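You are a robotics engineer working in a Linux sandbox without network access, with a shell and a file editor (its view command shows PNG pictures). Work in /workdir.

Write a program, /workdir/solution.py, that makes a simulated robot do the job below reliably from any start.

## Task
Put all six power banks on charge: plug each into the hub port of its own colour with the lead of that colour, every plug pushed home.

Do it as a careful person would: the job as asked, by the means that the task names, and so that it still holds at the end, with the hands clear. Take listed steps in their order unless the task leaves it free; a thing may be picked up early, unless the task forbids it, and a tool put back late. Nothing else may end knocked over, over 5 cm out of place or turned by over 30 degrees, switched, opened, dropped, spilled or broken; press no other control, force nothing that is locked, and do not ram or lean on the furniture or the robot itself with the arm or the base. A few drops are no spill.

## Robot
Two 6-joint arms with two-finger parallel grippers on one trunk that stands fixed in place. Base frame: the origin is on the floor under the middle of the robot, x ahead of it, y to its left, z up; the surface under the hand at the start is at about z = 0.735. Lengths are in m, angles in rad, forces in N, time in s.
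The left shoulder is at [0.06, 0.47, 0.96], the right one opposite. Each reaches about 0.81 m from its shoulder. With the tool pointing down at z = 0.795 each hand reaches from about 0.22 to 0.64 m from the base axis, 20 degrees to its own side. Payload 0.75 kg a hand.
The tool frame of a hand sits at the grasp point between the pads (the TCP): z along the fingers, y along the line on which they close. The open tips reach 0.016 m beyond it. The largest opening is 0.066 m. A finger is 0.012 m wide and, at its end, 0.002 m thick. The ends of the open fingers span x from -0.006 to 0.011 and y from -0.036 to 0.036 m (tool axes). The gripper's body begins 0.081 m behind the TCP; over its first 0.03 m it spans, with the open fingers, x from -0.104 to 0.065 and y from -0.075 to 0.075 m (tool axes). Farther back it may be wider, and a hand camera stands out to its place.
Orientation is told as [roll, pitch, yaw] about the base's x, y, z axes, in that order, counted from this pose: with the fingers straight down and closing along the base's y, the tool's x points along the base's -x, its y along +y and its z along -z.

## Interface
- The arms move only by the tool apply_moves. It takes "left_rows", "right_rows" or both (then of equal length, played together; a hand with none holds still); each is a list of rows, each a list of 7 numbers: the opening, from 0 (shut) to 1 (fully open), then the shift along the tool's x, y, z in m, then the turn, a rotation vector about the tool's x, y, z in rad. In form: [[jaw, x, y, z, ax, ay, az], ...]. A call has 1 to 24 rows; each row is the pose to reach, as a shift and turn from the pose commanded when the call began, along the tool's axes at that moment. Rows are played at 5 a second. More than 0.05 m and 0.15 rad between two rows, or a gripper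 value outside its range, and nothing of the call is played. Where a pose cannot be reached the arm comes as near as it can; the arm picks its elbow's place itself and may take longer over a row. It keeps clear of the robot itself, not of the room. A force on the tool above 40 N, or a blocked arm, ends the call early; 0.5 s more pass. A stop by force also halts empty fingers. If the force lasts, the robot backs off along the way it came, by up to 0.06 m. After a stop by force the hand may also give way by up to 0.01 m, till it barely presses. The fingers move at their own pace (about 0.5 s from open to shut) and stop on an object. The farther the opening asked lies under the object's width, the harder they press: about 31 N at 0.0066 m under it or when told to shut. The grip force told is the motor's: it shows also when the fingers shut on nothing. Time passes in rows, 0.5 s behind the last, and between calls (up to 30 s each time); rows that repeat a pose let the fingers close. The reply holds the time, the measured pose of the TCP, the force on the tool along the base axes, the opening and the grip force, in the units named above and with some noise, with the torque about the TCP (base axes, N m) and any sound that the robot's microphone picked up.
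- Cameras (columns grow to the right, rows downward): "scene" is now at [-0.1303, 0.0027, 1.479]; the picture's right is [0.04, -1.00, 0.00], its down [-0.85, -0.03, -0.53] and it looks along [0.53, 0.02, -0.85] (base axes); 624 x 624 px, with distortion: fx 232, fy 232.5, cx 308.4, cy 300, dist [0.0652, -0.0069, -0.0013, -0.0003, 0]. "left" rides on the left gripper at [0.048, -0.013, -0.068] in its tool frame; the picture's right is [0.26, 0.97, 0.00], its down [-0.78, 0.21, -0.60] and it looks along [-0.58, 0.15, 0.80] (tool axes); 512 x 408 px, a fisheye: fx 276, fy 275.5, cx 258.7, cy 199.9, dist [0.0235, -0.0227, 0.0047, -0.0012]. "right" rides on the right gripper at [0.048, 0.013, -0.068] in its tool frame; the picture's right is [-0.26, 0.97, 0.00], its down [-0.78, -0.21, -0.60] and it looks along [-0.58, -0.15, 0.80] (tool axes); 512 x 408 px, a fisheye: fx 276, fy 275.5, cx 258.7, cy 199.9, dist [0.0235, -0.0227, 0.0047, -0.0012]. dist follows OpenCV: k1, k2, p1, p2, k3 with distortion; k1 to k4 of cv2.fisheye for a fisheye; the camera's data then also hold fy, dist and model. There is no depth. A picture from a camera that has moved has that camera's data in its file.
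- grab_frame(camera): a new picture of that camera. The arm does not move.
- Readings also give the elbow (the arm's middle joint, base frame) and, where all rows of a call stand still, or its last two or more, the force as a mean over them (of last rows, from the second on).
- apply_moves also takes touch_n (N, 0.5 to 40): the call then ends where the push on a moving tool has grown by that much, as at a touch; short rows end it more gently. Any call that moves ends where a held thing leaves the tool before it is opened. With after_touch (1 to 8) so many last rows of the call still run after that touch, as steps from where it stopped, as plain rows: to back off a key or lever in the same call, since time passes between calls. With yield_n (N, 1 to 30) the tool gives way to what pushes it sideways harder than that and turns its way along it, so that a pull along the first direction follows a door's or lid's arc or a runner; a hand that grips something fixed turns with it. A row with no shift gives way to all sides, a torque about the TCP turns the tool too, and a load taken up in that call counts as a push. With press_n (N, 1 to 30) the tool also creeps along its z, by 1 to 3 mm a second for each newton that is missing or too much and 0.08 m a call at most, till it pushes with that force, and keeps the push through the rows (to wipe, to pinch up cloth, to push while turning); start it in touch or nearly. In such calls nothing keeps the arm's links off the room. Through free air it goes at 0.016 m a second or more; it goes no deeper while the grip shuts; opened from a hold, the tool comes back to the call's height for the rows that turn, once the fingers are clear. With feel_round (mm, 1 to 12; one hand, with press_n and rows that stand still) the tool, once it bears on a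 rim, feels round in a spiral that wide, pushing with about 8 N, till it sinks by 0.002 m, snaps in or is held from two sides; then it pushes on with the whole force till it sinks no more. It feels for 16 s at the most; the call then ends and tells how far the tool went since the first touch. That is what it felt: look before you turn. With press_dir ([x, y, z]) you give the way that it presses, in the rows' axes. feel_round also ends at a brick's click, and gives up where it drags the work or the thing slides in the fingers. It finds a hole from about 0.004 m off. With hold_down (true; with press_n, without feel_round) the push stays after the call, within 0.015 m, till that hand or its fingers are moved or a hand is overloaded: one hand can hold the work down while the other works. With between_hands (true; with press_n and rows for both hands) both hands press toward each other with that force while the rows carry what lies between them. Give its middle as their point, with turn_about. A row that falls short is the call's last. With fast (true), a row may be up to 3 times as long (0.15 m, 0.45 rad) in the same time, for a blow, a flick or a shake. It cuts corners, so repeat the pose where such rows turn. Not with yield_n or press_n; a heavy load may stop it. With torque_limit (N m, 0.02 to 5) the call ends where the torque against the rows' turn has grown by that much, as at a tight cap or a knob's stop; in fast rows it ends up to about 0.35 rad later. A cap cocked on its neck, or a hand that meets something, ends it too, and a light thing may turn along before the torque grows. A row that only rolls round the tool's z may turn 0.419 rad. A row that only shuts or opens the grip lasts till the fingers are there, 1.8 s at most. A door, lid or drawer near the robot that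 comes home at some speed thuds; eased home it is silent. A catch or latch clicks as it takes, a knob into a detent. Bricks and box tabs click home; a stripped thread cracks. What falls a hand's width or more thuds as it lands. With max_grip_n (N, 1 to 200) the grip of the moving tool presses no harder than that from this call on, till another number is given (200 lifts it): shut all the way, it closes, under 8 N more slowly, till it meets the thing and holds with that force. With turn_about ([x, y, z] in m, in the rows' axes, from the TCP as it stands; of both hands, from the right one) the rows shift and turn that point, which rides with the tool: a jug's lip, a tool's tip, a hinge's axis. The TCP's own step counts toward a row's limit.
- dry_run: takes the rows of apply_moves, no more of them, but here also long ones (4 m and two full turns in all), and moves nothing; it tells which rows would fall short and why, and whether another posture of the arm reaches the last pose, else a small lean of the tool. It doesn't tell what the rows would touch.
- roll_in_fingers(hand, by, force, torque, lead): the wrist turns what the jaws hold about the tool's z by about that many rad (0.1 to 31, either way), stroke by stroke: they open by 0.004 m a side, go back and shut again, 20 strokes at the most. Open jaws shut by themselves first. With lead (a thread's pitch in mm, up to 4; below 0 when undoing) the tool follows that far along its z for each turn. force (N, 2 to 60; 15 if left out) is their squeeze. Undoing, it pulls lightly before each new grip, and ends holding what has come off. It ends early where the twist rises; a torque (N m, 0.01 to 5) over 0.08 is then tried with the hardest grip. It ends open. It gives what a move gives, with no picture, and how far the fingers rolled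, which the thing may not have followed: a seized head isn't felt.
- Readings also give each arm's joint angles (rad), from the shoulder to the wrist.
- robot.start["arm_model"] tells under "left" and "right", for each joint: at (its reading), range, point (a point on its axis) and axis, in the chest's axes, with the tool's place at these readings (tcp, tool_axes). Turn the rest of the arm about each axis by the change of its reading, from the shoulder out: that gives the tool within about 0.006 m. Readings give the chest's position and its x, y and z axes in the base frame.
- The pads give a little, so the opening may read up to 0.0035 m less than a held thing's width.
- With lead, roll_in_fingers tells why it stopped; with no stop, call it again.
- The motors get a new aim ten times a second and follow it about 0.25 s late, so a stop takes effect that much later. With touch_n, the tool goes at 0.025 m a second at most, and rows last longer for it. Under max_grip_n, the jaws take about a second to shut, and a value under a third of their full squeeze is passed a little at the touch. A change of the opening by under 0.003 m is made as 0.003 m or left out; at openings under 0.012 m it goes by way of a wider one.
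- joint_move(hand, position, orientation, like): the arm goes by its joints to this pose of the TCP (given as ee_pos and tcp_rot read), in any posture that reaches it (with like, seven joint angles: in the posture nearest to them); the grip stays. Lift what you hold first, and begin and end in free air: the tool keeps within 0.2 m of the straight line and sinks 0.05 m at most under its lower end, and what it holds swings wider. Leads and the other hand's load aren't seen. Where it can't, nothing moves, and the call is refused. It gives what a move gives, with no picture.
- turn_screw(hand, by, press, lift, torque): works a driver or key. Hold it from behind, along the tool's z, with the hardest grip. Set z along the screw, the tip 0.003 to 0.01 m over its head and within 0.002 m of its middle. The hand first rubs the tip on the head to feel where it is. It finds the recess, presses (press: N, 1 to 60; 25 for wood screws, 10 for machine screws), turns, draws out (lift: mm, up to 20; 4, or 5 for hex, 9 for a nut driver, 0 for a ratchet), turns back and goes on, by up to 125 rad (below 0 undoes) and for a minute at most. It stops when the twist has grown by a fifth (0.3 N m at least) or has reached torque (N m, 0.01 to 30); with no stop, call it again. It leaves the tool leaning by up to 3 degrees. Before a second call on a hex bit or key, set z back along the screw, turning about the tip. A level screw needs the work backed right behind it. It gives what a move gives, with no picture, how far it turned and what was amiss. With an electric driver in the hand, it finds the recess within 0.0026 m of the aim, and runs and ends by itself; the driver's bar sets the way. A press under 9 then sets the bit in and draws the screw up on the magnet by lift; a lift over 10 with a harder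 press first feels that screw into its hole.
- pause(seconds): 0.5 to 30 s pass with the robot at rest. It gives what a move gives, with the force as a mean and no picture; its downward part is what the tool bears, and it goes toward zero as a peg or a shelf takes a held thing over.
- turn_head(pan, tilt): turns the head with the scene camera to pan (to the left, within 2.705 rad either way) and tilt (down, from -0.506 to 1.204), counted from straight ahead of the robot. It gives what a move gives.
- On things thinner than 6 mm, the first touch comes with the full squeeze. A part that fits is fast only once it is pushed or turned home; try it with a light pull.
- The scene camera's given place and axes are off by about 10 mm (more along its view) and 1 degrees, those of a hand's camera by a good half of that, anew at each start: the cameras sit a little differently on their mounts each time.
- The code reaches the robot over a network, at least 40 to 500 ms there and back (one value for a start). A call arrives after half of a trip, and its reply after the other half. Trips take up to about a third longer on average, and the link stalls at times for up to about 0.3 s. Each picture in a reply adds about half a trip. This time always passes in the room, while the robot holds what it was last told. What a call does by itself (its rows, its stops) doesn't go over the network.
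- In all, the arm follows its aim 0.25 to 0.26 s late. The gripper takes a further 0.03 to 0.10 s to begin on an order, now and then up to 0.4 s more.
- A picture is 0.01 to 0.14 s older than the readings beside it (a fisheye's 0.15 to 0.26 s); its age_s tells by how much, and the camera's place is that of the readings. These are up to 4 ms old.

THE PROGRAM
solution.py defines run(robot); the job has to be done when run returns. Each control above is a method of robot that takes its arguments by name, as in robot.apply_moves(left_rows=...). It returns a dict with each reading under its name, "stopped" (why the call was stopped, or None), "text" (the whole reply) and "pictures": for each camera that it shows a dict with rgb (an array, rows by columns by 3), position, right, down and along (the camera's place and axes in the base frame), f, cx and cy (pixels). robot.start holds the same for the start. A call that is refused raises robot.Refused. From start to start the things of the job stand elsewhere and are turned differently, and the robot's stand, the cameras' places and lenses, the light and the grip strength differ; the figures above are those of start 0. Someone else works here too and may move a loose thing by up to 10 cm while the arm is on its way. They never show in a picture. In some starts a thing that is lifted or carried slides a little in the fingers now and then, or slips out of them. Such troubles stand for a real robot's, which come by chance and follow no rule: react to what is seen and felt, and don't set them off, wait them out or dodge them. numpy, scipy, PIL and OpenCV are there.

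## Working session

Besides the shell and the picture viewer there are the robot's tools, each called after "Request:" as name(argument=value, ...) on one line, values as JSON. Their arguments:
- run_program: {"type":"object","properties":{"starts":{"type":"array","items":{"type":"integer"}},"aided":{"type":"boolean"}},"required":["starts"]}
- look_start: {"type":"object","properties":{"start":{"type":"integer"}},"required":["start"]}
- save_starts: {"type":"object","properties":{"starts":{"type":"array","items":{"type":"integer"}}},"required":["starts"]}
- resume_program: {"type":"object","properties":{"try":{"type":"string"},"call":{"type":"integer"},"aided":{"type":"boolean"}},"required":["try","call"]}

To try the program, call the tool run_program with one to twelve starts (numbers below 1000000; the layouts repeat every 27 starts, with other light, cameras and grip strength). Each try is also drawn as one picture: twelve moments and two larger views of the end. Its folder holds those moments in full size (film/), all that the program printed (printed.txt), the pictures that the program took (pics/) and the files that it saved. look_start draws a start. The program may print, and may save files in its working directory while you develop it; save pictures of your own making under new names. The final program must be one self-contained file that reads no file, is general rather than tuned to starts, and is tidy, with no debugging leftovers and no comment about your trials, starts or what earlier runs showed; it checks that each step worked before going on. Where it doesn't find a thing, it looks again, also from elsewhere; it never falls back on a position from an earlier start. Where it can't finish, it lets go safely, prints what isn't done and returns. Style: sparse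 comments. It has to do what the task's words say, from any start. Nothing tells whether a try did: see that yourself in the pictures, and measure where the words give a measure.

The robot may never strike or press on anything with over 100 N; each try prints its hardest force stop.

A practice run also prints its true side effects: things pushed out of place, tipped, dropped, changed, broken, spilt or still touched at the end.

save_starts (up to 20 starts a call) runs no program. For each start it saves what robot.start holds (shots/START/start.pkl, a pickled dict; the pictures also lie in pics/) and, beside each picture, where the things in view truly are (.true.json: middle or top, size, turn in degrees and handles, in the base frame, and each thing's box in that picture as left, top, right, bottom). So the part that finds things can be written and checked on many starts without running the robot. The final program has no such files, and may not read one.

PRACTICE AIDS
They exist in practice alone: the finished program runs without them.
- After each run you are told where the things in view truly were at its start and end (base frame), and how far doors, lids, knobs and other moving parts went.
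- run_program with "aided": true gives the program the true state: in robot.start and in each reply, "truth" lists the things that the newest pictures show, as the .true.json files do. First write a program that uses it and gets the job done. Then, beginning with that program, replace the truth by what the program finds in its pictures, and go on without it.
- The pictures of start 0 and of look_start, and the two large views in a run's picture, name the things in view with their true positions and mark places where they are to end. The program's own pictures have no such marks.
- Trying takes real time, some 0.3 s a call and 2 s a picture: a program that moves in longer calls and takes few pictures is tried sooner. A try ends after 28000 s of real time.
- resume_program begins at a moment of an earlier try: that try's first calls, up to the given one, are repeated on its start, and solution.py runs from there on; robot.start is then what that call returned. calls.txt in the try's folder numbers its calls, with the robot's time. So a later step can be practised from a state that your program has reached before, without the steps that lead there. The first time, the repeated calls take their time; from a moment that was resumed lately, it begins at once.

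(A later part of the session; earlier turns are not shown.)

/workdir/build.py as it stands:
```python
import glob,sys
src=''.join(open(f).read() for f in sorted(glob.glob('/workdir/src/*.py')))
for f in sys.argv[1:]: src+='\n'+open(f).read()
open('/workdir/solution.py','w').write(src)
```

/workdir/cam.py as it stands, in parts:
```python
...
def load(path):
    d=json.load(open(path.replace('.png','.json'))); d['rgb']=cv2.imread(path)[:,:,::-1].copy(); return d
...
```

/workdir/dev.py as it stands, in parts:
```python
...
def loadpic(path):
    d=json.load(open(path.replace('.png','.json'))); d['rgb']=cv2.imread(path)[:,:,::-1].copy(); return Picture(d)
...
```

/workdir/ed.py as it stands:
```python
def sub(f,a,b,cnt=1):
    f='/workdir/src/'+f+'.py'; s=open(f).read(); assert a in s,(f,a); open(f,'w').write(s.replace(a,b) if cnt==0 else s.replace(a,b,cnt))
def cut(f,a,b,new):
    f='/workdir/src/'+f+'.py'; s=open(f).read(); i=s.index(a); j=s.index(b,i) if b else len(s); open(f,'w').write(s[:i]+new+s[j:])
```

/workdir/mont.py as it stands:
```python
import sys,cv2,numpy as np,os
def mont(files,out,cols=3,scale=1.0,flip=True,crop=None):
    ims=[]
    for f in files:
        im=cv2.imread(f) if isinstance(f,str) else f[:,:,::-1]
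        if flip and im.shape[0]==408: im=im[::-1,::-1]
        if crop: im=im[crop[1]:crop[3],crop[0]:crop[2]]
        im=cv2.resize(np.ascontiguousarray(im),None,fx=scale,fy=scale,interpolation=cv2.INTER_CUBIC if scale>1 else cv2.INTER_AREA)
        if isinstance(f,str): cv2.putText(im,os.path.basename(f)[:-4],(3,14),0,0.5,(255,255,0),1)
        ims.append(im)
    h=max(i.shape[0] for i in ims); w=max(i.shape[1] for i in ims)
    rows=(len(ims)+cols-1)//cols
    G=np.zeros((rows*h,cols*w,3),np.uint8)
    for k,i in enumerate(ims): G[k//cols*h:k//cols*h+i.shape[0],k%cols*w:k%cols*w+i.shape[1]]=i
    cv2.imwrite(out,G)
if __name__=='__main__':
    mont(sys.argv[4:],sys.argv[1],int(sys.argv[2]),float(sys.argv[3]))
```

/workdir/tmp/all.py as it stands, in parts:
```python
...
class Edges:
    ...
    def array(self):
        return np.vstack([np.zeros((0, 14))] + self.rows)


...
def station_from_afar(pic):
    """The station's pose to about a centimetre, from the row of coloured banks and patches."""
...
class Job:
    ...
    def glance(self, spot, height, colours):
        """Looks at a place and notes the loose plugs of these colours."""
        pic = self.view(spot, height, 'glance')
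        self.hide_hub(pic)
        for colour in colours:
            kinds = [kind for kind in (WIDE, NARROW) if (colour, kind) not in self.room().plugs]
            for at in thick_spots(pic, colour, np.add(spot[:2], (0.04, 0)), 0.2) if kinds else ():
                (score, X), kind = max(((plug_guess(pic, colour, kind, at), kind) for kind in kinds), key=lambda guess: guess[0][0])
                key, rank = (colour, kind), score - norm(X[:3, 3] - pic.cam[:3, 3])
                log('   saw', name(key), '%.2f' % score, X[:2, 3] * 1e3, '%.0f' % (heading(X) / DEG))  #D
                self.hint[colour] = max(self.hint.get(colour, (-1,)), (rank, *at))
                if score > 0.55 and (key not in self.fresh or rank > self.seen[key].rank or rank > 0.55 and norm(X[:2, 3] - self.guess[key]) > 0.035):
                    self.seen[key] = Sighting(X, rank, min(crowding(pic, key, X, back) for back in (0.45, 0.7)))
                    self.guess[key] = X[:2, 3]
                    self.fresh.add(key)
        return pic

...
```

```bash
cd /workdir; cat src/f_plan.py
```

```text
# ---------------------------------------------------------------- choosing grips and ways

CARRY = 0.08
STAND_OFF = 0.02
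TILTS = (0.45, 0.55, 0.35, 0.65, 0.25, 0.12, 0.0)
SPARE = 0.012
MIDDLE_PORTS = 0.05
HAIRPIN = 0.15
CORD_JAW = 0.024
PLUG_POINTS = np.outer([0.01, -0.015, -0.04], EX)
LAYING = ((0.15, 0.26), (0.15, 0.16), (0.085, 0.13), (0.06, 0.11), (0.035, 0.085), (0.008, 0.045), (0, 0.015))
Plan = namedtuple("Plan", "cost arm tilt turned goal docks way", defaults=[None])


def grip_pose(X, kind, tilt, turned=False, back=0.7):
    """The tool's pose for taking a plug, the fingertips just clear of what it lies on; a roll is met halfway."""
    at = flat(*put(X, -back * BODY[kind][0] * EX), heading(X)) @ twist((0, 0, 0, np.arcsin(righted(X)[2, 1]) / 2, 0, 0))
    return at @ upright((0.005 * np.sin(tilt) - 0.003) * EZ, np.pi * turned, tilt) @ pose(-TIP * EZ)


def hover(grip):
    return moved(grip, 0.018 * EZ) @ pose(-0.032 * EZ)


def usual_hold(kind, tilt, turned=False):
    return inv(grip_pose(pose(), kind, tilt, turned))


def effort(arm, poses, width, room):
    """The cost of working at each pose; infinite where the arm or the hand has too little room."""
    cost = arm.strain(poses) ** 2
    near = np.flatnonzero(cost < 0.72)
    gaps = np.zeros(len(cost))
    if len(near):
        gaps[near] = clearance(np.array(poses)[near], width, room)
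    return np.where(gaps > 0.005, cost + ramp(gaps, 0.012, 0.005) * 0.5, np.inf)


def passable(arm, poses, width, room, margin):
    path = trace([poses[0], *poses], 0.015, 0.06)
    strain, gaps = arm.strain(path), clearance(path, width, room)
    return strain.max() < max(1, strain[0] + 0.05) and gaps.min() > min(margin, gaps[0] - 0.002, gaps[-1] - 0.002)


def eased(arm, T, height):
    """The pose with its fingertips at least so high, drawn toward the shoulder or pushed from it where that is needed."""
    T = moved(T, max(0, TABLE + height + TIP - T[2, 3]) * EZ)
    inward = np.r_[arm.points[1][:2] - T[:2, 3], 0]
    options = [moved(T, t * inward / norm(inward)) for t in (0, 0.015, 0.03, 0.06, -0.03, -0.06)]
    return options[np.maximum(arm.strain(options), 0.6).argmin()]


def at_ease(arm, T):
    away = T[:2, 3] - arm.points[1][:2]
    return eased(arm, upright(T[:3, 3], np.arctan2(away[1], away[0]), 0), 0.15)


def free_way(arm, goal, width, room):
    """A way for the empty hand that stays above the leads."""
    here = arm.tool
    up, over = eased(arm, here, 0.13), eased(arm, goal, 0.13)
    ways = [[up, over, goal], [up, at_ease(arm, up), over, goal], [up, at_ease(arm, over), over, goal],
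            [up, at_ease(arm, up), at_ease(arm, over), over, goal]]
    if norm(gap(here, goal)[:2]) < 0.03:
        ways.insert(0, [goal])
    return next((way for way in ways if passable(arm, [here] + way, width, room, 0.012)), None)


def sidelong_way(arm, goal, aside, room):
    """A way down to a pose that ends with a level move from the right, about so long; None if there is no room for it."""
    top, low = moved(hover(goal), 0.015 * EZ), moved(goal, 0.007 * EZ)
    shifts = np.outer((-aside, -0.7 * aside, -0.45 * aside), room.station[:3, 1])
    ways = [[top, moved(top, shift), moved(low, shift), low, goal] for shift in shifts]
    return next((way for way in ways if passable(arm, way, arm.width, room, 0.008)), None)


def carry_way(arm, key, hold, start, end, room):
    """Tool poses that draw a lead low and sideways along the front of the hub, so that its other end stays on the table."""
    a, b, width = inv(room.station) @ start, inv(room.station) @ end, BODY[key[1]][1]
    slide = [X @ inv(hold) for X in (start, moved(start, 0.012 * EZ), moved(end, 0.012 * EZ), end)]
    if b[2, 3] < 0.02 and norm(gap(a, b)[:3]) < 0.075 and passable(arm, slide, width, room, 0.008):
        return slide[1:]
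    spots = [a[:2, 3]]
    if a[0, 3] > -0.035 and abs(a[1, 3]) > 0.18:
        spots.append(np.array([-0.045, np.sign(a[1, 3]) * 0.24]))
    sidelong = key[1] == WIDE and 0.02 < b[2, 3] and 0.02 < b[1, 3] - a[1, 3] < 0.2 and all(other[0] <= key[0] for other in room.plugs)
    spots.append(np.array([min(b[0, 3], -0.045), b[1, 3] - min(0.04, b[1, 3] - a[1, 3]) * sidelong]))
    lengths = np.cumsum([0] + [norm(q - p) + 1e-6 for p, q in zip(spots, spots[1:])])
    marks = np.unique(np.r_[min(0.04, lengths[-1] / 3), lengths[1:], max(lengths[-1] - 0.07, lengths[-1] * 2 / 3)])
    points = np.c_[np.interp(marks, lengths, [p[0] for p in spots]), np.interp(marks, lengths, [p[1] for p in spots])]
    share = marks / lengths[-1]
    even = heading(a) + (heading(b) - heading(a)) * share
    ahead = np.sign(b[1, 3] - a[1, 3]) * np.minimum(1, 3 * np.minimum(share, 1 - share) + 0.5 * (share < 1) * (share > 0.5))
    for veer in (1.0, 0.5, 0) if mate(key) not in room.plugs and abs(b[1, 3] - a[1, 3]) > 0.15 else (0,):
        for dip in (0, 0.2, 0.4):
            plugs = [room.station @ flat(x, y, max(CARRY - 0.04 * sidelong, b[2, 3]), yaw + veer * turn) @ pose(R=rot((0, dip * (t < 1) * np.sign(-hold[0, 0]), 0)))
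                     for (x, y), yaw, turn, t in zip(points, even, ahead, share)]
            way = [X @ inv(hold) for X in [moved(start, 0.02 * EZ)] + plugs + [end]]
            if passable(arm, [start @ inv(hold)] + way, width, room, 0.008):
                return way
    return None


def towed(spot, poses, kind):
    """About where a lead's other plug comes to lie when this one is carried through the poses."""
    for X in trace(poses, 0.02, 0.2):
        lead = put(X, -(BODY[kind][0] + 0.05) * EX)[:2]
        spot = lead + (spot - lead) * min(1, 0.19 / norm(spot - lead))
    return spot


def stand_off(key, station):
    return station @ port(key) @ pose(-(BLADE[key[1]][0] + STAND_OFF) * EX)


def dock_effort(arm, key, hold, room):
    """An arm that works at the far end of the hub leaves the other no room to hold the hub down."""
    poses = [stand_off(key, room.station) @ inv(hold), room.station @ port(key) @ inv(hold)]
    strain = arm.strain(poses)
    if strain[1] > 0.85 or np.isinf(effort(arm, poses[:1], BODY[key[1]][1], room)[0]):
        return np.inf
    return strain.max() ** 2 + (arm.side * port(key)[1, 3] < -MIDDLE_PORTS)


def grips(arms, key, X, room, turned=False):
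    poses = [grip_pose(X, key[1], tilt, turned) for tilt in TILTS]
    for arm in arms:
        costs = effort(arm, poses, girth(X, key[1]) + SPARE, room) + np.where(arm.strain([hover(T) for T in poses]) < 0.95, 0, np.inf)
        yield from ((cost, arm, tilt) for cost, tilt in zip(costs, TILTS) if np.isfinite(cost))


def with_way(plans, key, X, room):
    """The cheapest of the plans for which there is a way to carry the plug."""
    for plan in sorted((plan for plan in plans if np.isfinite(plan.cost)), key=lambda plan: plan.cost):
        way = carry_way(plan.arm, key, usual_hold(key[1], plan.tilt, plan.turned), righted(X), plan.goal, room)
        if way:
            return plan._replace(way=way)
    return None


def plan_direct(arms, key, X, room):
    """One grip from the table to the port."""
    docking = lambda arm, tilt: 2 * dock_effort(arm, key, usual_hold(key[1], tilt), room) + 6 * (tilt - 0.45) ** 2
    return with_way([Plan(cost + docking(arm, tilt), arm, tilt, False, stand_off(key, room.station), True)
                     for cost, arm, tilt in grips(arms, key, X, room)], key, X, room)


def onward(arms, key, spots, room):
    """For each pose of a plug on the table, the cost of taking it from there to its port."""
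    cost = np.full(len(spots), np.inf)
    for arm, tilt in product(arms, TILTS):
        hold = usual_hold(key[1], tilt)
        docking = 2 * dock_effort(arm, key, hold, room) + 6 * (tilt - 0.45) ** 2
        if np.isfinite(docking):
            cost = np.minimum(cost, docking + 1.5 * effort(arm, spots @ inv(hold), BODY[key[1]][1] + SPARE, room))
    return cost


def plan_relay(arms, key, X, room, taken, tried, roll):
    """A move to a free place on the table from which one grip reaches the port; the plug is put down with this roll.

    tried: poses in which the plug was put down before, to no avail.
    """
    kind, width = key[1], BODY[key[1]][1] + SPARE
    grid = np.array([(x, y, yaw) for x in np.arange(-0.14, -0.035, 0.02) for y in np.arange(-0.34, 0.35, 0.02) for yaw in np.linspace(-1.5, 1.5, 7)])
    spots = np.array([room.station @ flat(x, y, BODY[kind][2] / 2, yaw) for x, y, yaw in grid])
    along = put_all(spots, PLUG_POINTS)
    free = np.linalg.norm(along[:, :, None, :2] - taken[None, None, :, :2], axis=-1).min((1, 2))
    cost = 3 * ramp(free, 0.045, 0.015) + 0.15 * grid[:, 2] ** 2 + 3 * np.linalg.norm(spots[:, :2, 3] - X[:2, 3], axis=1)
    cost += 2 * ramp(along[:, :, 0].min(1), room.edge + 0.05, room.edge + 0.015)
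    for T in tried:
        cost += ramp(np.linalg.norm((spots - T)[:, :2, 3] / 0.08, axis=1) + np.linalg.norm((spots - T)[:, :2, 0], axis=1), 1, 0)
    ok = along[:, :, 0].min(1) > room.edge + 0.012
    if mate(key) in room.plugs:
        ok &= np.linalg.norm(along[:, 2] - put(room.station @ port(mate(key)), -0.06 * EX), axis=1) < 0.2
    spots, cost = spots[ok], cost[ok] + onward(arms, key, spots[ok], room)
    ok = np.isfinite(cost)
    spots, cost, options = spots[ok] @ twist((0, 0, 0.01 * abs(roll), roll, 0, 0)), cost[ok], []
    for turned in (False, True) if len(spots) else ():
        for first, arm, tilt in grips(arms, key, X, room, turned):
            total = cost + first + turned + (tilt - 0.35) ** 2 + effort(arm, spots @ inv(usual_hold(kind, tilt, turned)), width, room)
            options += [Plan(total[k], arm, tilt, turned, spots[k], False) for k in np.argsort(total)[:4]]
    return with_way(options, key, X, room)


def berth(colour):
    """Where a lead's plugs should lie before they are plugged in: clear of the loop that the lead before it makes."""
    return np.array([-0.05, PORT_Y[colour] - 0.09])


def lane(colour):
    """The room in front of the hub that a lead needs while it is plugged in."""
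    return (-0.21, berth(colour)[1] - 0.04, 0), (0, PORT_Y[colour] + 0.01, 0)


def places(arms, colour, room, taken):
    """The best free places for a lead, as poses of the point between its plugs, each with a cost."""
    grid = np.array(list(product(np.arange(-0.095, 0.25, 0.015), berth(colour)[1] + np.arange(-0.72, 0.72, 0.015), np.linspace(-0.9, 1.2, 8))))
    spots = room.station @ twists(np.c_[grid[:, :2], np.zeros((len(grid), 3)), grid[:, 2]])
    points = put_all(spots, np.array([(x, y, 0) for x in np.linspace(0.01, -HAIRPIN, 7) for y in (-0.028, 0.028)]))
    free = KDTree(taken[:, :2]).query(points[..., :2])[0]
    from_hub = box_gap(put(inv(room.station), points), *HUB[0]).min(1)
    depth = points[:, :6, 0].min(1) - room.edge
    cost = 10 * np.linalg.norm(grid[:, :2] - berth(colour), axis=1) + grid[:, 2] ** 2 + 3 * ramp(free[:, :6].min(1), 0.04, 0.01)
    cost += ramp(free.min(1), 0.03, 0) + ramp(from_hub, 0.04, 0.01) + 2 * ramp(depth, 0.05, 0.02)
    ok = (free[:, :6].min(1) > 0.012) & (from_hub > np.where(grid[:, 0] < -0.03, 0.018, 0.05)) & (depth > 0.02)
    ok &= (abs(points[..., 1] - room.station[1, 3]).max(1) < 0.5) & (points[..., 0].min(1) > PLATFORM[1][0] - 0.013)
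    # A lead that is left short of its berth has to lie where the right hand can take it on.
    short, bends = grid[:, 1] > berth(colour)[1] + 0.04, points[:, -2:].mean(1)
    cost += short * 3 * (ramp(np.linalg.norm((bends - arms[1].points[1])[:, :2], axis=1), 0.55, 0.68) + ramp(bends[:, 0], 0.27, 0.23))
    best = np.concatenate([np.flatnonzero(among)[np.argsort(cost[among])[:count]] for among, count in ((ok & ~short, 400), (ok & short, 120))])
    spots, cost = spots[best], cost[best]
    for kind, y in ((WIDE, 0.028), (NARROW, -0.028)) if len(best) else ():
        cost += 0.6 * np.minimum(onward(arms, (colour, kind), spots @ pose((0, y, BODY[kind][2] / 2)), room), 1.5)
    return spots, cost


def cord_grip(line, i, turn, tilt, lean):
    """The tool's pose for taking a cord at a point of its line, leaning along the cord by `tilt` and across it by `lean`."""
    along = line[i - 2] - line[i + 2]
    tips = flat(*line[i, :2], max(line[i, 2] - 0.01, TABLE - 0.002), np.arctan2(along[1], along[0]))
    return tips @ pose(R=rot(lean * EX)) @ upright((0, 0, 0), turn, tilt) @ pose(-TIP * EZ)


def way_out(line, room):
    """The pull along the table that frees a cord, if it runs under a corner of the hub."""
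    under = box_gap(put(inv(room.station), line) * (1, 1, 0), *HUB[0]) < 0.006
    outward = np.sign(((line - put(room.station, np.mean(HUB[0], 0))) * across(line)).sum(1))
    pull = (across(line) * outward[:, None])[under].sum(0)
    return 0.06 * pull / (norm(pull) + 1e-9) + 0.01 * under.any() * EZ


def ferry_ways(arm, turn, line, i, spots, costs, room):
    """Ways to ferry a lead with this grip, each with its cost and its spot; the hand may lean otherwise at the end."""
    ahead = across(line)[i] * np.sign(across(line)[i] @ (line.mean(0) - line[i]))
    bend = flat(*line[i, :2], TABLE, np.arctan2(ahead[1], ahead[0]))
    leans = np.array(list(product((0, 0.3, -0.3, 0.55, -0.55, 0.8, 1.0), (0, 0.25, -0.25, 0.45, -0.45))))
    grips = np.array([cord_grip(line, i, turn, *lean) for lean in leans])
    # The lift slants away from the robot's platform, whose edge could catch the hanging plugs.
    pull = way_out(line, room)
    lift = pull + (max(0, PLATFORM[1][0] + 0.11 - line[i, 0] - pull[0]), 0, LAYING[0][1])
    first = effort(arm, grips, CORD_JAW, room) + np.maximum(arm.strain(pose(lift) @ grips), 0.5) ** 4
    first = np.where(leans[:, 0] < 0.6, first + leans ** 2 @ (1.5, 6), np.inf)
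    for lean, H in zip(leans, inv(bend) @ grips) if np.isfinite(first).any() else ():
        joined = first + ((leans - lean) ** 2).sum(1)
        G, poses = grips[joined.argmin()], np.array([spots @ pose((x - HAIRPIN, 0, z)) @ H for x, z in LAYING])
        strains = np.array([arm.strain(stage) for stage in poses])
        for early in range(4):
            end = len(LAYING) - early
            total = costs + joined.min() + strains[:end].max(0) ** 2 + 0.3 * lean @ lean + 0.1 * early ** 2
            ok = np.flatnonzero(strains[:end].max(0) < 0.88)
            ok = ok[np.argsort(total[ok])[:40]]
            for k in ok[clearance(poses[end - 1, ok], 0.014, room) > 0.01][:2] if len(ok) else ():
                yield total[k], [G, moved(G, pull), moved(G, lift), *poses[:end, k]], spots[k]


def plan_ferry(arms, line, crowd, spots, costs, room):
    """Lifts a lead by the middle of its cord till it hangs, and lays it out with its plugs at one of the spots.

    crowd: a cost for each point of the line.  Gives the arm, the point's number, the tool's poses and the spot.
    """
    holds = sorted((crowd[i] + 0.06 * (i - middle(line)) ** 2, i) for i in range(middle(line) - 2, middle(line) + 3) if line[i, 0] > room.edge - 0.04)
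    for own, i in holds if len(spots) else ():
        options = [(cost, arm, way, spot) for arm, turn in product(arms, (0, np.pi)) if own < 0.9
                   for cost, way, spot in ferry_ways(arm, turn, line, i, spots, costs, room)]
        for cost, arm, way, spot in sorted(options, key=lambda option: option[0]):
            if passable(arm, way, 0.004, room, 0.008):
                log('  ferry cost %.2f' % (own + cost), arm.hand, i - middle(line), len(way), show(inv(room.station) @ spot), 'lean %.2f' % way[0][2, 1])  #D
                return arm, i, way, spot
    return None


def plan_draw(arms, key, X, other, bend, room, taken):
    """A short pull on a plug that brings the middle of its cord into the open, away from the robot and the table's edge."""
    kind, along = key[1], put(X, -BODY[key[1]][0] * EX) - bend
    along = along * (1, 1, 0) / norm(along[:2])
    pulls = np.array([d * rot(a * EZ) @ along for d in (0.03, 0.045, 0.06) for a in np.linspace(-0.9, 0.9, 7)])
    spots, bends = np.array([moved(X, pull) for pull in pulls]), bend + 0.7 * np.outer(pulls @ along, along)
    body, tree = put_all(spots, PLUG_POINTS), KDTree(taken[:, :2])
    free = KDTree(np.r_[taken[:, :2], put(other, PLUG_POINTS)[:, :2]]).query(body[..., :2])[0].min(1)
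    cost = 3 * ramp(free, 0.035, 0.015) + 2 * ramp(tree.query(bends[:, :2])[0], 0.025, 0.005) + 10 * (X - other)[:3, 3] @ along
    cost += 30 * np.maximum(max(room.edge, PLATFORM[1][0] + 0.08) - bends[:, 0], 0) + ((pulls - np.outer(pulls @ along, along)) ** 2).sum(1) * 300
    cost[(free < 0.012) | (body[..., 0].min(1) < room.edge + 0.02) | (box_gap(put(inv(room.station), body), *HUB[0]).min(1) < 0.012)] = np.inf
    options = []
    for first, arm, tilt in grips(arms, key, X, room):
        total = cost + first + (tilt - 0.35) ** 2 + effort(arm, spots @ inv(usual_hold(kind, tilt)), BODY[kind][1] + SPARE, room)
        options.append(Plan(total.min(), arm, tilt, False, spots[total.argmin()], False))
    return with_way(options, key, X, room)


def plan_brace(arm, key, station):
    """The bank to press on, as near to the hub's middle as the other hand at the port allows, and the pose for it."""
    spots = [(bank, station @ upright((x, BANK_Y[bank], BANK_TOP), -arm.side * turn, tilt) @ pose(-TIP * EZ))
             for bank in np.argsort(abs(BANK_Y)) if (BANK_Y[bank] - port(key)[1, 3]) * arm.side > 0.16
             for x in (0.09, 0.07) for turn in (0.5, 0.8) for tilt in (0.45, 0.6)]
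    costs = [max(arm.strain([T, moved(T, 0.04 * EZ)]).max(), 0.5) + 0.003 * k for k, (_, T) in enumerate(spots)]
    return spots[np.argmin(costs)] if spots and min(costs) < 0.95 else None


def plan_tug(arms, key, line, room, taken, crowd):
    """Where to take a cord, and where to draw it so that the plug at the line's start comes to lie in the open.

    crowd: a cost for each point of the line.  Gives the arm, the point's number and the tool's poses.
    """
    options, boxes = [], [HUB[0]] + [plug_box(other) for other in room.plugs]
    pulls = np.array([(d * np.cos(a), d * np.sin(a), 0) for d in (0.04, 0.07, 0.1) for a in np.arange(24) * 15 * DEG])
    for i in range(3, min(len(line) - 2, 30)):
        along, rod = line[i - 2] - line[i + 2], line[i] - line[0]
        if abs(along[2]) > 0.6 * norm(along) or line[i, 2] < TABLE or np.isinf(crowd[i]):
            continue
        ends = line[i] + pulls
        trail = (line[0] - ends) * (1, 1, 0)
        trail /= np.linalg.norm(trail, axis=1, keepdims=True) + 1e-9
        plug = (ends + (norm(rod) + 0.015) * trail) * (1, 1, 0) + CORD_Z * EZ
        gaps = np.min([box_gap(put(inv(room.station), plug), *box) for box in boxes], 0)
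        free = np.linalg.norm(plug[:, None, :2] - taken[None, :, :2], axis=-1).min(1)
        cost = 3 * ramp(gaps, 0.06, 0) + ramp(free, 0.04, 0.01) + 3 * ramp(plug[:, 0], room.edge + 0.05, room.edge)
        cost += 0.5 * (1 - trail @ room.station[:3, 0]) + 6 * i * LINK + crowd[i]
        ok = pulls @ rod > 0.2 * np.linalg.norm(pulls, axis=1) * norm(rod)
        if mate(key) in room.plugs:
            ok &= np.linalg.norm(ends - boot_end(room.station @ port(mate(key)), 1 - key[1]), axis=1) < CORD - i * LINK - 0.025
        for k in np.flatnonzero(ok)[np.argsort(cost[ok])[:4]]:
            for arm in arms:
                for turn, tilt, lean in product((0, np.pi), (0.3, 0, 0.55), (0, 0.35, -0.35)):
                    G = cord_grip(line, i, turn, tilt, lean)
                    way = [G, moved(G, 0.006 * EZ), moved(G, 0.7 * pulls[k] + 0.006 * EZ), moved(G, pulls[k] + (CORD_Z + 0.012 - put(G, TIP * EZ)[2]) * EZ)]
                    strain = arm.strain(way).max()
                    if strain < 0.85:
                        options.append((cost[k] + strain ** 2 + abs(lean), arm, i, way))
    for _, arm, i, way in sorted(options, key=lambda option: option[0]):
        if clearance(way[:1], 0.02, room)[0] > 0.006 and clearance(way[-1:], 0.016, room)[0] > 0.015 and passable(arm, way, 0.004, room, 0.008):
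            return arm, i, way
    return None
```

```bash
cd /workdir; python3 - <<'E'
from ed import *
sub('g_job','''                if score > 0.55 and (key not in self.fresh or''','''                # A plug that stays lost is also tried where it shows only faintly.
                least = 0.4 if self.tugs[key] % 3 == 2 else 0.55
                if score > least and (key not in self.fresh or''')
E
python3 build.py xlib.py; python3 lint.py; ls shots | wc -l; ls shots | tr '\n' ' '
```

```text
undefined {}
unused ['run', 'SCENE']
set only []
no attr []
40
0 1 10 11 12 13 14 15 16 17 18 19 2 20 21 22 23 24 25 26 27 28 29 3 30 31 32 33 34 35 36 37 38 39 4 5 6 7 8 9 
```

Request:
save_starts(starts=[300,301,302,303,304,305,306,307,308,309,310,311,312,313,314,315,316,317,318,319])

```text
shots/300: start.pkl, pics/000_scene.true.json, pics/000_right.true.json, pics/000_left.true.json
shots/301: start.pkl, pics/000_scene.true.json, pics/000_right.true.json, pics/000_left.true.json
shots/302: start.pkl, pics/000_scene.true.json, pics/000_right.true.json, pics/000_left.true.json
shots/303: start.pkl, pics/000_scene.true.json, pics/000_right.true.json, pics/000_left.true.json
shots/304: start.pkl, pics/000_scene.true.json, pics/000_right.true.json, pics/000_left.true.json
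shots/305: start.pkl, pics/000_scene.true.json, pics/000_right.true.json, pics/000_left.true.json
shots/306: start.pkl, pics/000_scene.true.json, pics/000_right.true.json, pics/000_left.true.json
shots/307: start.pkl, pics/000_scene.true.json, pics/000_right.true.json, pics/000_left.true.json
shots/308: start.pkl, pics/000_scene.true.json, pics/000_right.true.json, pics/000_left.true.json
shots/309: start.pkl, pics/000_scene.true.json, pics/000_right.true.json, pics/000_left.true.json
shots/310: start.pkl, pics/000_scene.true.json, pics/000_right.true.json, pics/000_left.true.json
shots/311: start.pkl, pics/000_scene.true.json, pics/000_right.true.json, pics/000_left.true.json
shots/312: start.pkl, pics/000_scene.true.json, pics/000_right.true.json, pics/000_left.true.json
shots/313: start.pkl, pics/000_scene.true.json, pics/000_right.true.json, pics/000_left.true.json
shots/314: start.pkl, pics/000_scene.true.json, pics/000_right.true.json, pics/000_left.true.json
shots/315: start.pkl, pics/000_scene.true.json, pics/000_right.true.json, pics/000_left.true.json
shots/316: start.pkl, pics/000_scene.true.json, pics/000_right.true.json, pics/000_left.true.json
shots/317: start.pkl, pics/000_scene.true.json, pics/000_right.true.json, pics/000_left.true.json
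shots/318: start.pkl, pics/000_scene.true.json, pics/000_right.true.json, pics/000_left.true.json
shots/319: start.pkl, pics/000_scene.true.json, pics/000_right.true.json, pics/000_left.true.json
```

Request:
save_starts(starts=[320,321,322,323,324,325,326,327,328,329,330,331,332,333,334,335,336,337,338,339])

```text
shots/320: start.pkl, pics/000_scene.true.json, pics/000_right.true.json, pics/000_left.true.json
shots/321: start.pkl, pics/000_scene.true.json, pics/000_right.true.json, pics/000_left.true.json
shots/322: start.pkl, pics/000_scene.true.json, pics/000_right.true.json, pics/000_left.true.json
shots/323: start.pkl, pics/000_scene.true.json, pics/000_right.true.json, pics/000_left.true.json
shots/324: start.pkl, pics/000_scene.true.json, pics/000_right.true.json, pics/000_left.true.json
shots/325: start.pkl, pics/000_scene.true.json, pics/000_right.true.json, pics/000_left.true.json
shots/326: start.pkl, pics/000_scene.true.json, pics/000_right.true.json, pics/000_left.true.json
shots/327: start.pkl, pics/000_scene.true.json, pics/000_right.true.json, pics/000_left.true.json
shots/328: start.pkl, pics/000_scene.true.json, pics/000_right.true.json, pics/000_left.true.json
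shots/329: start.pkl, pics/000_scene.true.json, pics/000_right.true.json, pics/000_left.true.json
shots/330: start.pkl, pics/000_scene.true.json, pics/000_right.true.json, pics/000_left.true.json
shots/331: start.pkl, pics/000_scene.true.json, pics/000_right.true.json, pics/000_left.true.json
shots/332: start.pkl, pics/000_scene.true.json, pics/000_right.true.json, pics/000_left.true.json
shots/333: start.pkl, pics/000_scene.true.json, pics/000_right.true.json, pics/000_left.true.json
shots/334: start.pkl, pics/000_scene.true.json, pics/000_right.true.json, pics/000_left.true.json
shots/335: start.pkl, pics/000_scene.true.json, pics/000_right.true.json, pics/000_left.true.json
shots/336: start.pkl, pics/000_scene.true.json, pics/000_right.true.json, pics/000_left.true.json
shots/337: start.pkl, pics/000_scene.true.json, pics/000_right.true.json, pics/000_left.true.json
shots/338: start.pkl, pics/000_scene.true.json, pics/000_right.true.json, pics/000_left.true.json
shots/339: start.pkl, pics/000_scene.true.json, pics/000_right.true.json, pics/000_left.true.json
```

Request:
save_starts(starts=[340,341,342,343,344,345,346,347,348,349,350,351,352,353,354,355,356,357,358,359])

```text
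shots/340: start.pkl, pics/000_scene.true.json, pics/000_right.true.json, pics/000_left.true.json
shots/341: start.pkl, pics/000_scene.true.json, pics/000_right.true.json, pics/000_left.true.json
shots/342: start.pkl, pics/000_scene.true.json, pics/000_right.true.json, pics/000_left.true.json
shots/343: start.pkl, pics/000_scene.true.json, pics/000_right.true.json, pics/000_left.true.json
shots/344: start.pkl, pics/000_scene.true.json, pics/000_right.true.json, pics/000_left.true.json
shots/345: start.pkl, pics/000_scene.true.json, pics/000_right.true.json, pics/000_left.true.json
shots/346: start.pkl, pics/000_scene.true.json, pics/000_right.true.json, pics/000_left.true.json
shots/347: start.pkl, pics/000_scene.true.json, pics/000_right.true.json, pics/000_left.true.json
shots/348: start.pkl, pics/000_scene.true.json, pics/000_right.true.json, pics/000_left.true.json
shots/349: start.pkl, pics/000_scene.true.json, pics/000_right.true.json, pics/000_left.true.json
shots/350: start.pkl, pics/000_scene.true.json, pics/000_right.true.json, pics/000_left.true.json
shots/351: start.pkl, pics/000_scene.true.json, pics/000_right.true.json, pics/000_left.true.json
shots/352: start.pkl, pics/000_scene.true.json, pics/000_right.true.json, pics/000_left.true.json
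shots/353: start.pkl, pics/000_scene.true.json, pics/000_right.true.json, pics/000_left.true.json
shots/354: start.pkl, pics/000_scene.true.json, pics/000_right.true.json, pics/000_left.true.json
shots/355: start.pkl, pics/000_scene.true.json, pics/000_right.true.json, pics/000_left.true.json
shots/356: start.pkl, pics/000_scene.true.json, pics/000_right.true.json, pics/000_left.true.json
shots/357: start.pkl, pics/000_scene.true.json, pics/000_right.true.json, pics/000_left.true.json
shots/358: start.pkl, pics/000_scene.true.json, pics/000_right.true.json, pics/000_left.true.json
shots/359: start.pkl, pics/000_scene.true.json, pics/000_right.true.json, pics/000_left.true.json
```

Request:
save_starts(starts=[360,361,362,363,364,365,366,367,368,369,370,371,372,373,374,375,376,377,378,379])

```text
shots/360: start.pkl, pics/000_scene.true.json, pics/000_right.true.json, pics/000_left.true.json
shots/361: start.pkl, pics/000_scene.true.json, pics/000_right.true.json, pics/000_left.true.json
shots/362: start.pkl, pics/000_scene.true.json, pics/000_right.true.json, pics/000_left.true.json
shots/363: start.pkl, pics/000_scene.true.json, pics/000_right.true.json, pics/000_left.true.json
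shots/364: start.pkl, pics/000_scene.true.json, pics/000_right.true.json, pics/000_left.true.json
shots/365: start.pkl, pics/000_scene.true.json, pics/000_right.true.json, pics/000_left.true.json
shots/366: start.pkl, pics/000_scene.true.json, pics/000_right.true.json, pics/000_left.true.json
shots/367: start.pkl, pics/000_scene.true.json, pics/000_right.true.json, pics/000_left.true.json
shots/368: start.pkl, pics/000_scene.true.json, pics/000_right.true.json, pics/000_left.true.json
shots/369: start.pkl, pics/000_scene.true.json, pics/000_right.true.json, pics/000_left.true.json
shots/370: start.pkl, pics/000_scene.true.json, pics/000_right.true.json, pics/000_left.true.json
shots/371: start.pkl, pics/000_scene.true.json, pics/000_right.true.json, pics/000_left.true.json
shots/372: start.pkl, pics/000_scene.true.json, pics/000_right.true.json, pics/000_left.true.json
shots/373: start.pkl, pics/000_scene.true.json, pics/000_right.true.json, pics/000_left.true.json
shots/374: start.pkl, pics/000_scene.true.json, pics/000_right.true.json, pics/000_left.true.json
shots/375: start.pkl, pics/000_scene.true.json, pics/000_right.true.json, pics/000_left.true.json
shots/376: start.pkl, pics/000_scene.true.json, pics/000_right.true.json, pics/000_left.true.json
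shots/377: start.pkl, pics/000_scene.true.json, pics/000_right.true.json, pics/000_left.true.json
shots/378: start.pkl, pics/000_scene.true.json, pics/000_right.true.json, pics/000_left.true.json
shots/379: start.pkl, pics/000_scene.true.json, pics/000_right.true.json, pics/000_left.true.json
```

Request:
save_starts(starts=[380,381,382,383,384,385,386,387,388,389,390,391,392,393,394,395,396,397,398,399])

```text
shots/380: start.pkl, pics/000_scene.true.json, pics/000_right.true.json, pics/000_left.true.json
shots/381: start.pkl, pics/000_scene.true.json, pics/000_right.true.json, pics/000_left.true.json
shots/382: start.pkl, pics/000_scene.true.json, pics/000_right.true.json, pics/000_left.true.json
shots/383: start.pkl, pics/000_scene.true.json, pics/000_right.true.json, pics/000_left.true.json
shots/384: start.pkl, pics/000_scene.true.json, pics/000_right.true.json, pics/000_left.true.json
shots/385: start.pkl, pics/000_scene.true.json, pics/000_right.true.json, pics/000_left.true.json
shots/386: start.pkl, pics/000_scene.true.json, pics/000_right.true.json, pics/000_left.true.json
shots/387: start.pkl, pics/000_scene.true.json, pics/000_right.true.json, pics/000_left.true.json
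shots/388: start.pkl, pics/000_scene.true.json, pics/000_right.true.json, pics/000_left.true.json
shots/389: start.pkl, pics/000_scene.true.json, pics/000_right.true.json, pics/000_left.true.json
shots/390: start.pkl, pics/000_scene.true.json, pics/000_right.true.json, pics/000_left.true.json
shots/391: start.pkl, pics/000_scene.true.json, pics/000_right.true.json, pics/000_left.true.json
shots/392: start.pkl, pics/000_scene.true.json, pics/000_right.true.json, pics/000_left.true.json
shots/393: start.pkl, pics/000_scene.true.json, pics/000_right.true.json, pics/000_left.true.json
shots/394: start.pkl, pics/000_scene.true.json, pics/000_right.true.json, pics/000_left.true.json
shots/395: start.pkl, pics/000_scene.true.json, pics/000_right.true.json, pics/000_left.true.json
shots/396: start.pkl, pics/000_scene.true.json, pics/000_right.true.json, pics/000_left.true.json
shots/397: start.pkl, pics/000_scene.true.json, pics/000_right.true.json, pics/000_left.true.json
shots/398: start.pkl, pics/000_scene.true.json, pics/000_right.true.json, pics/000_left.true.json
shots/399: start.pkl, pics/000_scene.true.json, pics/000_right.true.json, pics/000_left.true.json
```

Request:
save_starts(starts=[400,401,402,403,404,405,406,407,408,409,410,411,412,413,414,415,416,417,418,419])

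```text
shots/400: start.pkl, pics/000_scene.true.json, pics/000_right.true.json, pics/000_left.true.json
shots/401: start.pkl, pics/000_scene.true.json, pics/000_right.true.json, pics/000_left.true.json
shots/402: start.pkl, pics/000_scene.true.json, pics/000_right.true.json, pics/000_left.true.json
shots/403: start.pkl, pics/000_scene.true.json, pics/000_right.true.json, pics/000_left.true.json
shots/404: start.pkl, pics/000_scene.true.json, pics/000_right.true.json, pics/000_left.true.json
shots/405: start.pkl, pics/000_scene.true.json, pics/000_right.true.json, pics/000_left.true.json
shots/406: start.pkl, pics/000_scene.true.json, pics/000_right.true.json, pics/000_left.true.json
shots/407: start.pkl, pics/000_scene.true.json, pics/000_right.true.json, pics/000_left.true.json
shots/408: start.pkl, pics/000_scene.true.json, pics/000_right.true.json, pics/000_left.true.json
shots/409: start.pkl, pics/000_scene.true.json, pics/000_right.true.json, pics/000_left.true.json
shots/410: start.pkl, pics/000_scene.true.json, pics/000_right.true.json, pics/000_left.true.json
shots/411: start.pkl, pics/000_scene.true.json, pics/000_right.true.json, pics/000_left.true.json
shots/412: start.pkl, pics/000_scene.true.json, pics/000_right.true.json, pics/000_left.true.json
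shots/413: start.pkl, pics/000_scene.true.json, pics/000_right.true.json, pics/000_left.true.json
shots/414: start.pkl, pics/000_scene.true.json, pics/000_right.true.json, pics/000_left.true.json
shots/415: start.pkl, pics/000_scene.true.json, pics/000_right.true.json, pics/000_left.true.json
shots/416: start.pkl, pics/000_scene.true.json, pics/000_right.true.json, pics/000_left.true.json
shots/417: start.pkl, pics/000_scene.true.json, pics/000_right.true.json, pics/000_left.true.json
shots/418: start.pkl, pics/000_scene.true.json, pics/000_right.true.json, pics/000_left.true.json
shots/419: start.pkl, pics/000_scene.true.json, pics/000_right.true.json, pics/000_left.true.json
```

```bash
cd /workdir; cat > t_ext.py <<'E'
from dev import *
def ref(p):
    rgb = cv2.GaussianBlur(p.rgb, (0, 0), 0.7)
    log = np.log(rgb + 8)
    a, b = log[..., 0] - log[..., 1], log[..., 2] - log[..., 1]
    wood = (a > -0.03) & (a < 0.45) & (b < -0.02) & (b > -0.55) & (rgb[..., 1] > 70)
    wood &= rgb[..., 1] >= np.percentile(rgb[..., 1][wood], 40)
    w=cv2.erode(wood.astype(np.uint8),np.ones((9,9)))>0
    hp=(p.rgb-cv2.GaussianBlur(p.rgb,(0,0),1.5))[...,1]
    g=np.hypot(cv2.Sobel(p.rgb[...,1],-1,1,0),cv2.Sobel(p.rgb[...,1],-1,0,1))/8
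    return np.median(a[wood]), np.median(b[wood]), np.median(rgb[..., 1][wood]), 1.48*np.median(abs(hp[w])), np.percentile(g,99.7)/np.median(rgb[...,1][wood])
R={}
for s in range(300,420):
    for h in ('left','right'):
        R[s,h]=ref(loadpic('shots/%d/pics/000_%s.png'%(s,h)))
K=list(R); A=np.array([R[k] for k in K])
for j,nm in enumerate(('a0','b0','green','noise','sharp')):
    o=np.argsort(A[:,j]); print(nm,'median %.3f'%np.median(A[:,j])); print('  lo',[(K[i][0],K[i][1][0],round(float(A[i,j]),3)) for i in o[:6]]); print('  hi',[(K[i][0],K[i][1][0],round(float(A[i,j]),3)) for i in o[::-1][:6]])
bad=[]
for s in range(300,420):
    sc,rough=station_from_afar(loadpic('shots/%d/pics/000_scene.png'%s))
    T=json.load(open('shots/%d/pics/000_scene.true.json'%s)); T=T if isinstance(T,list) else T.get('things',T)
    bad.append((round(float(sc),2),s,rough[:2,3].round(3).tolist()))
print(sorted(bad)[:8])
E
time python3 t_ext.py
```

```text
a0 median 0.125
  lo [(383, 'r', 0.003), (330, 'r', 0.004), (314, 'r', 0.013), (370, 'r', 0.017), (368, 'l', 0.022), (323, 'l', 0.034)]
  hi [(403, 'l', 0.228), (387, 'l', 0.222), (411, 'l', 0.22), (397, 'l', 0.22), (373, 'l', 0.205), (418, 'r', 0.205)]
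b0 median -0.200
  lo [(384, 'l', -0.296), (387, 'l', -0.295), (387, 'r', -0.293), (304, 'l', -0.282), (339, 'l', -0.281), (334, 'r', -0.277)]
  hi [(381, 'l', -0.117), (307, 'r', -0.12), (330, 'r', -0.126), (383, 'r', -0.128), (330, 'l', -0.133), (388, 'l', -0.137)]
green median 195.180
  lo [(331, 'l', 120.471), (356, 'l', 126.163), (419, 'l', 135.118), (309, 'l', 145.295), (371, 'r', 149.121), (374, 'l', 151.768)]
  hi [(383, 'r', 253.509), (330, 'r', 253.109), (314, 'r', 251.216), (370, 'r', 249.817), (368, 'l', 248.504), (323, 'l', 245.548)]
noise median 1.268
  lo [(344, 'r', 0.738), (371, 'r', 0.745), (314, 'r', 0.768), (400, 'r', 0.771), (386, 'r', 0.774), (367, 'r', 0.784)]
  hi [(377, 'l', 2.335), (352, 'r', 2.335), (352, 'l', 2.322), (324, 'r', 2.31), (346, 'l', 2.304), (407, 'l', 2.297)]
sharp median 0.322
  lo [(306, 'l', 0.225), (389, 'l', 0.23), (327, 'l', 0.232), (415, 'r', 0.232), (387, 'r', 0.236), (364, 'l', 0.237)]
  hi [(360, 'r', 0.418), (355, 'r', 0.416), (398, 'l', 0.413), (355, 'l', 0.411), (405, 'l', 0.4), (361, 'r', 0.399)]
[(0.7, 330, [0.493, -0.045]), (0.7, 335, [0.457, -0.117]), (0.75, 397, [0.448, -0.027]), (0.78, 380, [0.34, -0.135]), (0.79, 332, [0.484, 0.066]), (0.8, 413, [0.469, 0.045]), (0.82, 323, [0.442, 0.018]), (0.83, 376, [0.433, -0.024])]
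real	0m40.590s
user	0m36.891s
sys	0m3.688s
```

Request:
run_program(starts=[157,383,330,314,370,368,387,403,331,356,352,306])

```text
start 157: the program ran to its end; ended at 1320 s after 731 calls; force stops 0; side effects: none; picture: runs/057_start157/film.png
truly, at the start (base frame, m): short red lead middle [0.438, 0.259, 0.737]; wide red plug middle [0.523, 0.26, 0.739], turned -103.0 degrees; narrow red plug middle [0.515, 0.221, 0.739], turned -103.0 degrees; short yellow lead middle [0.281, 0.009, 0.737]; wide yellow plug middle [0.355, 0.051, 0.739], turned -73.0 degrees; narrow yellow plug middle [0.367, 0.013, 0.739], turned -73.0 degrees; short green lead middle [0.513, 0.324, 0.737]; wide green plug middle [0.598, 0.309, 0.739], turned -114.0 degrees; narrow green plug middle [0.582, 0.272, 0.739], turned -114.0 degrees; short blue lead middle [0.492, -0.412, 0.738]; wide blue plug middle [0.569, -0.376, 0.739], turned -110.0 degrees; narrow blue plug middle [0.556, -0.414, 0.739], turned -110.0 degrees; short pink lead middle [0.446, -0.523, 0.737]; wide pink plug middle [0.524, -0.487, 0.739], turned -80.0 degrees; narrow pink plug middle [0.531, -0.526, 0.739], turned -80.0 degrees; short white lead middle [0.415, -0.458, 0.737]
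truly, at the end (base frame, m): short red lead middle [0.38, -0.016, 0.785]; wide red plug middle [0.429, 0.019, 0.763], turned -87.0 degrees; narrow red plug middle [0.482, -0.007, 0.808], turned -87.0 degrees; short yellow lead middle [0.382, -0.071, 0.78]; wide yellow plug middle [0.432, -0.037, 0.763], turned -87.0 degrees; narrow yellow plug middle [0.484, -0.063, 0.808], turned -87.0 degrees; short green lead middle [0.384, -0.125, 0.787]; wide green plug middle [0.435, -0.093, 0.763], turned -87.0 degrees; narrow green plug middle [0.486, -0.118, 0.808], turned -87.0 degrees; short blue lead middle [0.422, -0.2, 0.779]; wide blue plug middle [0.437, -0.148, 0.763], turned -89.0 degrees; narrow blue plug middle [0.49, -0.174, 0.809], turned -88.0 degrees; short pink lead middle [0.392, -0.24, 0.78]; wide pink plug middle [0.44, -0.205, 0.763], turned -87.0 degrees; narrow pink plug middle [0.493, -0.229, 0.808], turned -88.0 degrees; short white lead middle [0.394, -0.297, 0.783]
 [ 0.3  0.3 -0.5]
[724]  seat s 94 0.96 p 61 0.92 [-0.  -0.1  0. ] [-0.2 -0.4  0.1]
[726]  seat s 69 1.00 p 40 0.75 [ 0.2 -0.2  0.1] [ 0.   1.  -0.1]
CHECKED 12 726
                                                                                                                                                                                                                                                                                                                                                                                                                                                                                                                                                                                                                                                                                                                                                                                                                                                                                                                                                                                                                                                                                                                                                                                                                                                                               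                                                                                                                                                                                                                                                                                                                                                                                                                                                                                                                                                                                                                                                                                                                                                                                                                                                                                                                                                                                                                                                                                                             
RESULT 12 home; tries 19 missing

start 383: the program ran to its end; ended at 1452 s after 749 calls; force stops 0; side effects: none; picture: runs/057_start383/film.png
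truly, at the start (base frame, m): short red lead middle [0.527, 0.306, 0.737]; wide red plug middle [0.596, 0.321, 0.739], turned -67.0 degrees; narrow red plug middle [0.612, 0.284, 0.739], turned -67.0 degrees; short yellow lead middle [0.397, 0.25, 0.737]; wide yellow plug middle [0.472, 0.289, 0.739], turned -76.0 degrees; narrow yellow plug middle [0.483, 0.251, 0.739], turned -76.0 degrees; short green lead middle [0.487, 0.439, 0.737]; wide green plug middle [0.55, 0.497, 0.739], turned -61.0 degrees; narrow green plug middle [0.57, 0.462, 0.739], turned -61.0 degrees; short blue lead middle [0.573, -0.293, 0.738]; wide blue plug middle [0.622, -0.224, 0.739], turned -50.0 degrees; narrow blue plug middle [0.651, -0.254, 0.739], turned -50.0 degrees; short pink lead middle [0.525, -0.31, 0.737]; wide pink plug middle [0.606, -0.338, 0.74], turned -124.0 degrees; narrow pink plug middle [0.583, -0.373, 0.739], turned -124.0 degrees; short white lead middle [0.369, -0.295, 0.737]
truly, at the end (base frame, m): short red lead middle [0.354, 0.143, 0.791]; wide red plug middle [0.402, 0.145, 0.763], turned -76.0 degrees; narrow red plug middle [0.456, 0.13, 0.809], turned -77.0 degrees; short yellow lead middle [0.373, 0.053, 0.768]; wide yellow plug middle [0.414, 0.091, 0.763], turned -77.0 degrees; narrow yellow plug middle [0.471, 0.074, 0.808], turned -76.0 degrees; short green lead middle [0.386, -0.003, 0.769]; wide green plug middle [0.426, 0.036, 0.763], turned -77.0 degrees; narrow green plug middle [0.484, 0.019, 0.808], turned -77.0 degrees; short blue lead middle [0.396, -0.062, 0.78]; wide blue plug middle [0.439, -0.019, 0.763], turned -77.0 degrees; narrow blue plug middle [0.494, -0.035, 0.808], turned -77.0 degrees; short pink lead middle [0.409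, -0.115, 0.779]; wide pink plug middle [0.451, -0.073, 0.763], turned -78.0 degrees; narrow pink plug middle [0.507, -0.089, 0.808], turned -77.0 degrees; short white lead middle [0.423, -0.173, 0.783]
[-0.2 -1.1 -0.9]
[742]  seat s 101 0.87 p 46 0.79 [-0.7  0.   0.1] [-0.  -0.5  0.6]
[744]  seat s 69 0.99 p 45 0.80 [-0.5  0.2  0.1] [-0.3  0.4 -0.1]
CHECKED 12 744
                                                                                                                                                                                                                                                                                                                                                                                                                                                                                                                                                                                                                                                                                                                                                                                                                                                                                                                                                                                                                                                                                                                                                                                                                                                                                                                                                                                                                                                                                                                                                                                                                                                                                                                                                                                                                                                                                                                                                                                                                                                                                                                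                                                                                                                                                                                                                                                                            
RESULT 12 home; tries 18 missing

start 330: the program ran to its end; ended at 1273 s after 764 calls; force stops 0; side effects: none; picture: runs/057_start330/film.png
truly, at the start (base frame, m): short red lead middle [0.55, 0.277, 0.737]; wide red plug middle [0.635, 0.275, 0.739], turned -105.0 degrees; narrow red plug middle [0.626, 0.236, 0.739], turned -105.0 degrees; short yellow lead middle [0.314, 0.142, 0.737]; wide yellow plug middle [0.399, 0.15, 0.739], turned -98.0 degrees; narrow yellow plug middle [0.394, 0.11, 0.739], turned -98.0 degrees; short green lead middle [0.484, 0.412, 0.737]; wide green plug middle [0.564, 0.442, 0.739], turned -83.0 degrees; narrow green plug middle [0.569, 0.402, 0.739], turned -83.0 degrees; short blue lead middle [0.467, -0.339, 0.737]; wide blue plug middle [0.551, -0.352, 0.739], turned -113.0 degrees; narrow blue plug middle [0.537, -0.389, 0.739], turned -113.0 degrees; short pink lead middle [0.549, -0.439, 0.737]; wide pink plug middle [0.634, -0.438, 0.739], turned -104.0 degrees; narrow pink plug middle [0.625, -0.477, 0.739], turned -104.0 degrees; short white lead middle [0.339, -0.267, 0.737]
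truly, at the end (base frame, m): short red lead middle [0.433, 0.09, 0.779]; wide red plug middle [0.488, 0.116, 0.763], turned -97.0 degrees; narrow red plug middle [0.534, 0.081, 0.808], turned -97.0 degrees; short yellow lead middle [0.429, 0.04, 0.766]; wide yellow plug middle [0.48, 0.06, 0.763], turned -98.0 degrees; narrow yellow plug middle [0.528, 0.026, 0.808], turned -97.0 degrees; short green lead middle [0.42, -0.018, 0.769]; wide green plug middle [0.473, 0.005, 0.763], turned -97.0 degrees; narrow green plug middle [0.519, -0.029, 0.808], turned -97.0 degrees; short blue lead middle [0.41, -0.076, 0.779]; wide blue plug middle [0.466, -0.051, 0.763], turned -97.0 degrees; narrow blue plug middle [0.512, -0.085, 0.808], turned -98.0 degrees; short pink lead middle [0.404, -0.13, 0.779]; wide pink plug middle [0.459, -0.107, 0.763], turned -97.0 degrees; narrow pink plug middle [0.505, -0.141, 0.808], turned -98.0 degrees; short white lead middle [0.397, -0.189, 0.785]
 [ 0.2 -0.3 -0.3]
[757]  seat s 83 0.90 p 58 0.91 [-0.3 -0.   0.1] [-0.3  0.7 -0.4]
[759]  seat s 63 0.97 p 45 0.87 [-0.5 -0.1  0.2] [-0.2  2.   0.2]
CHECKED 12 759
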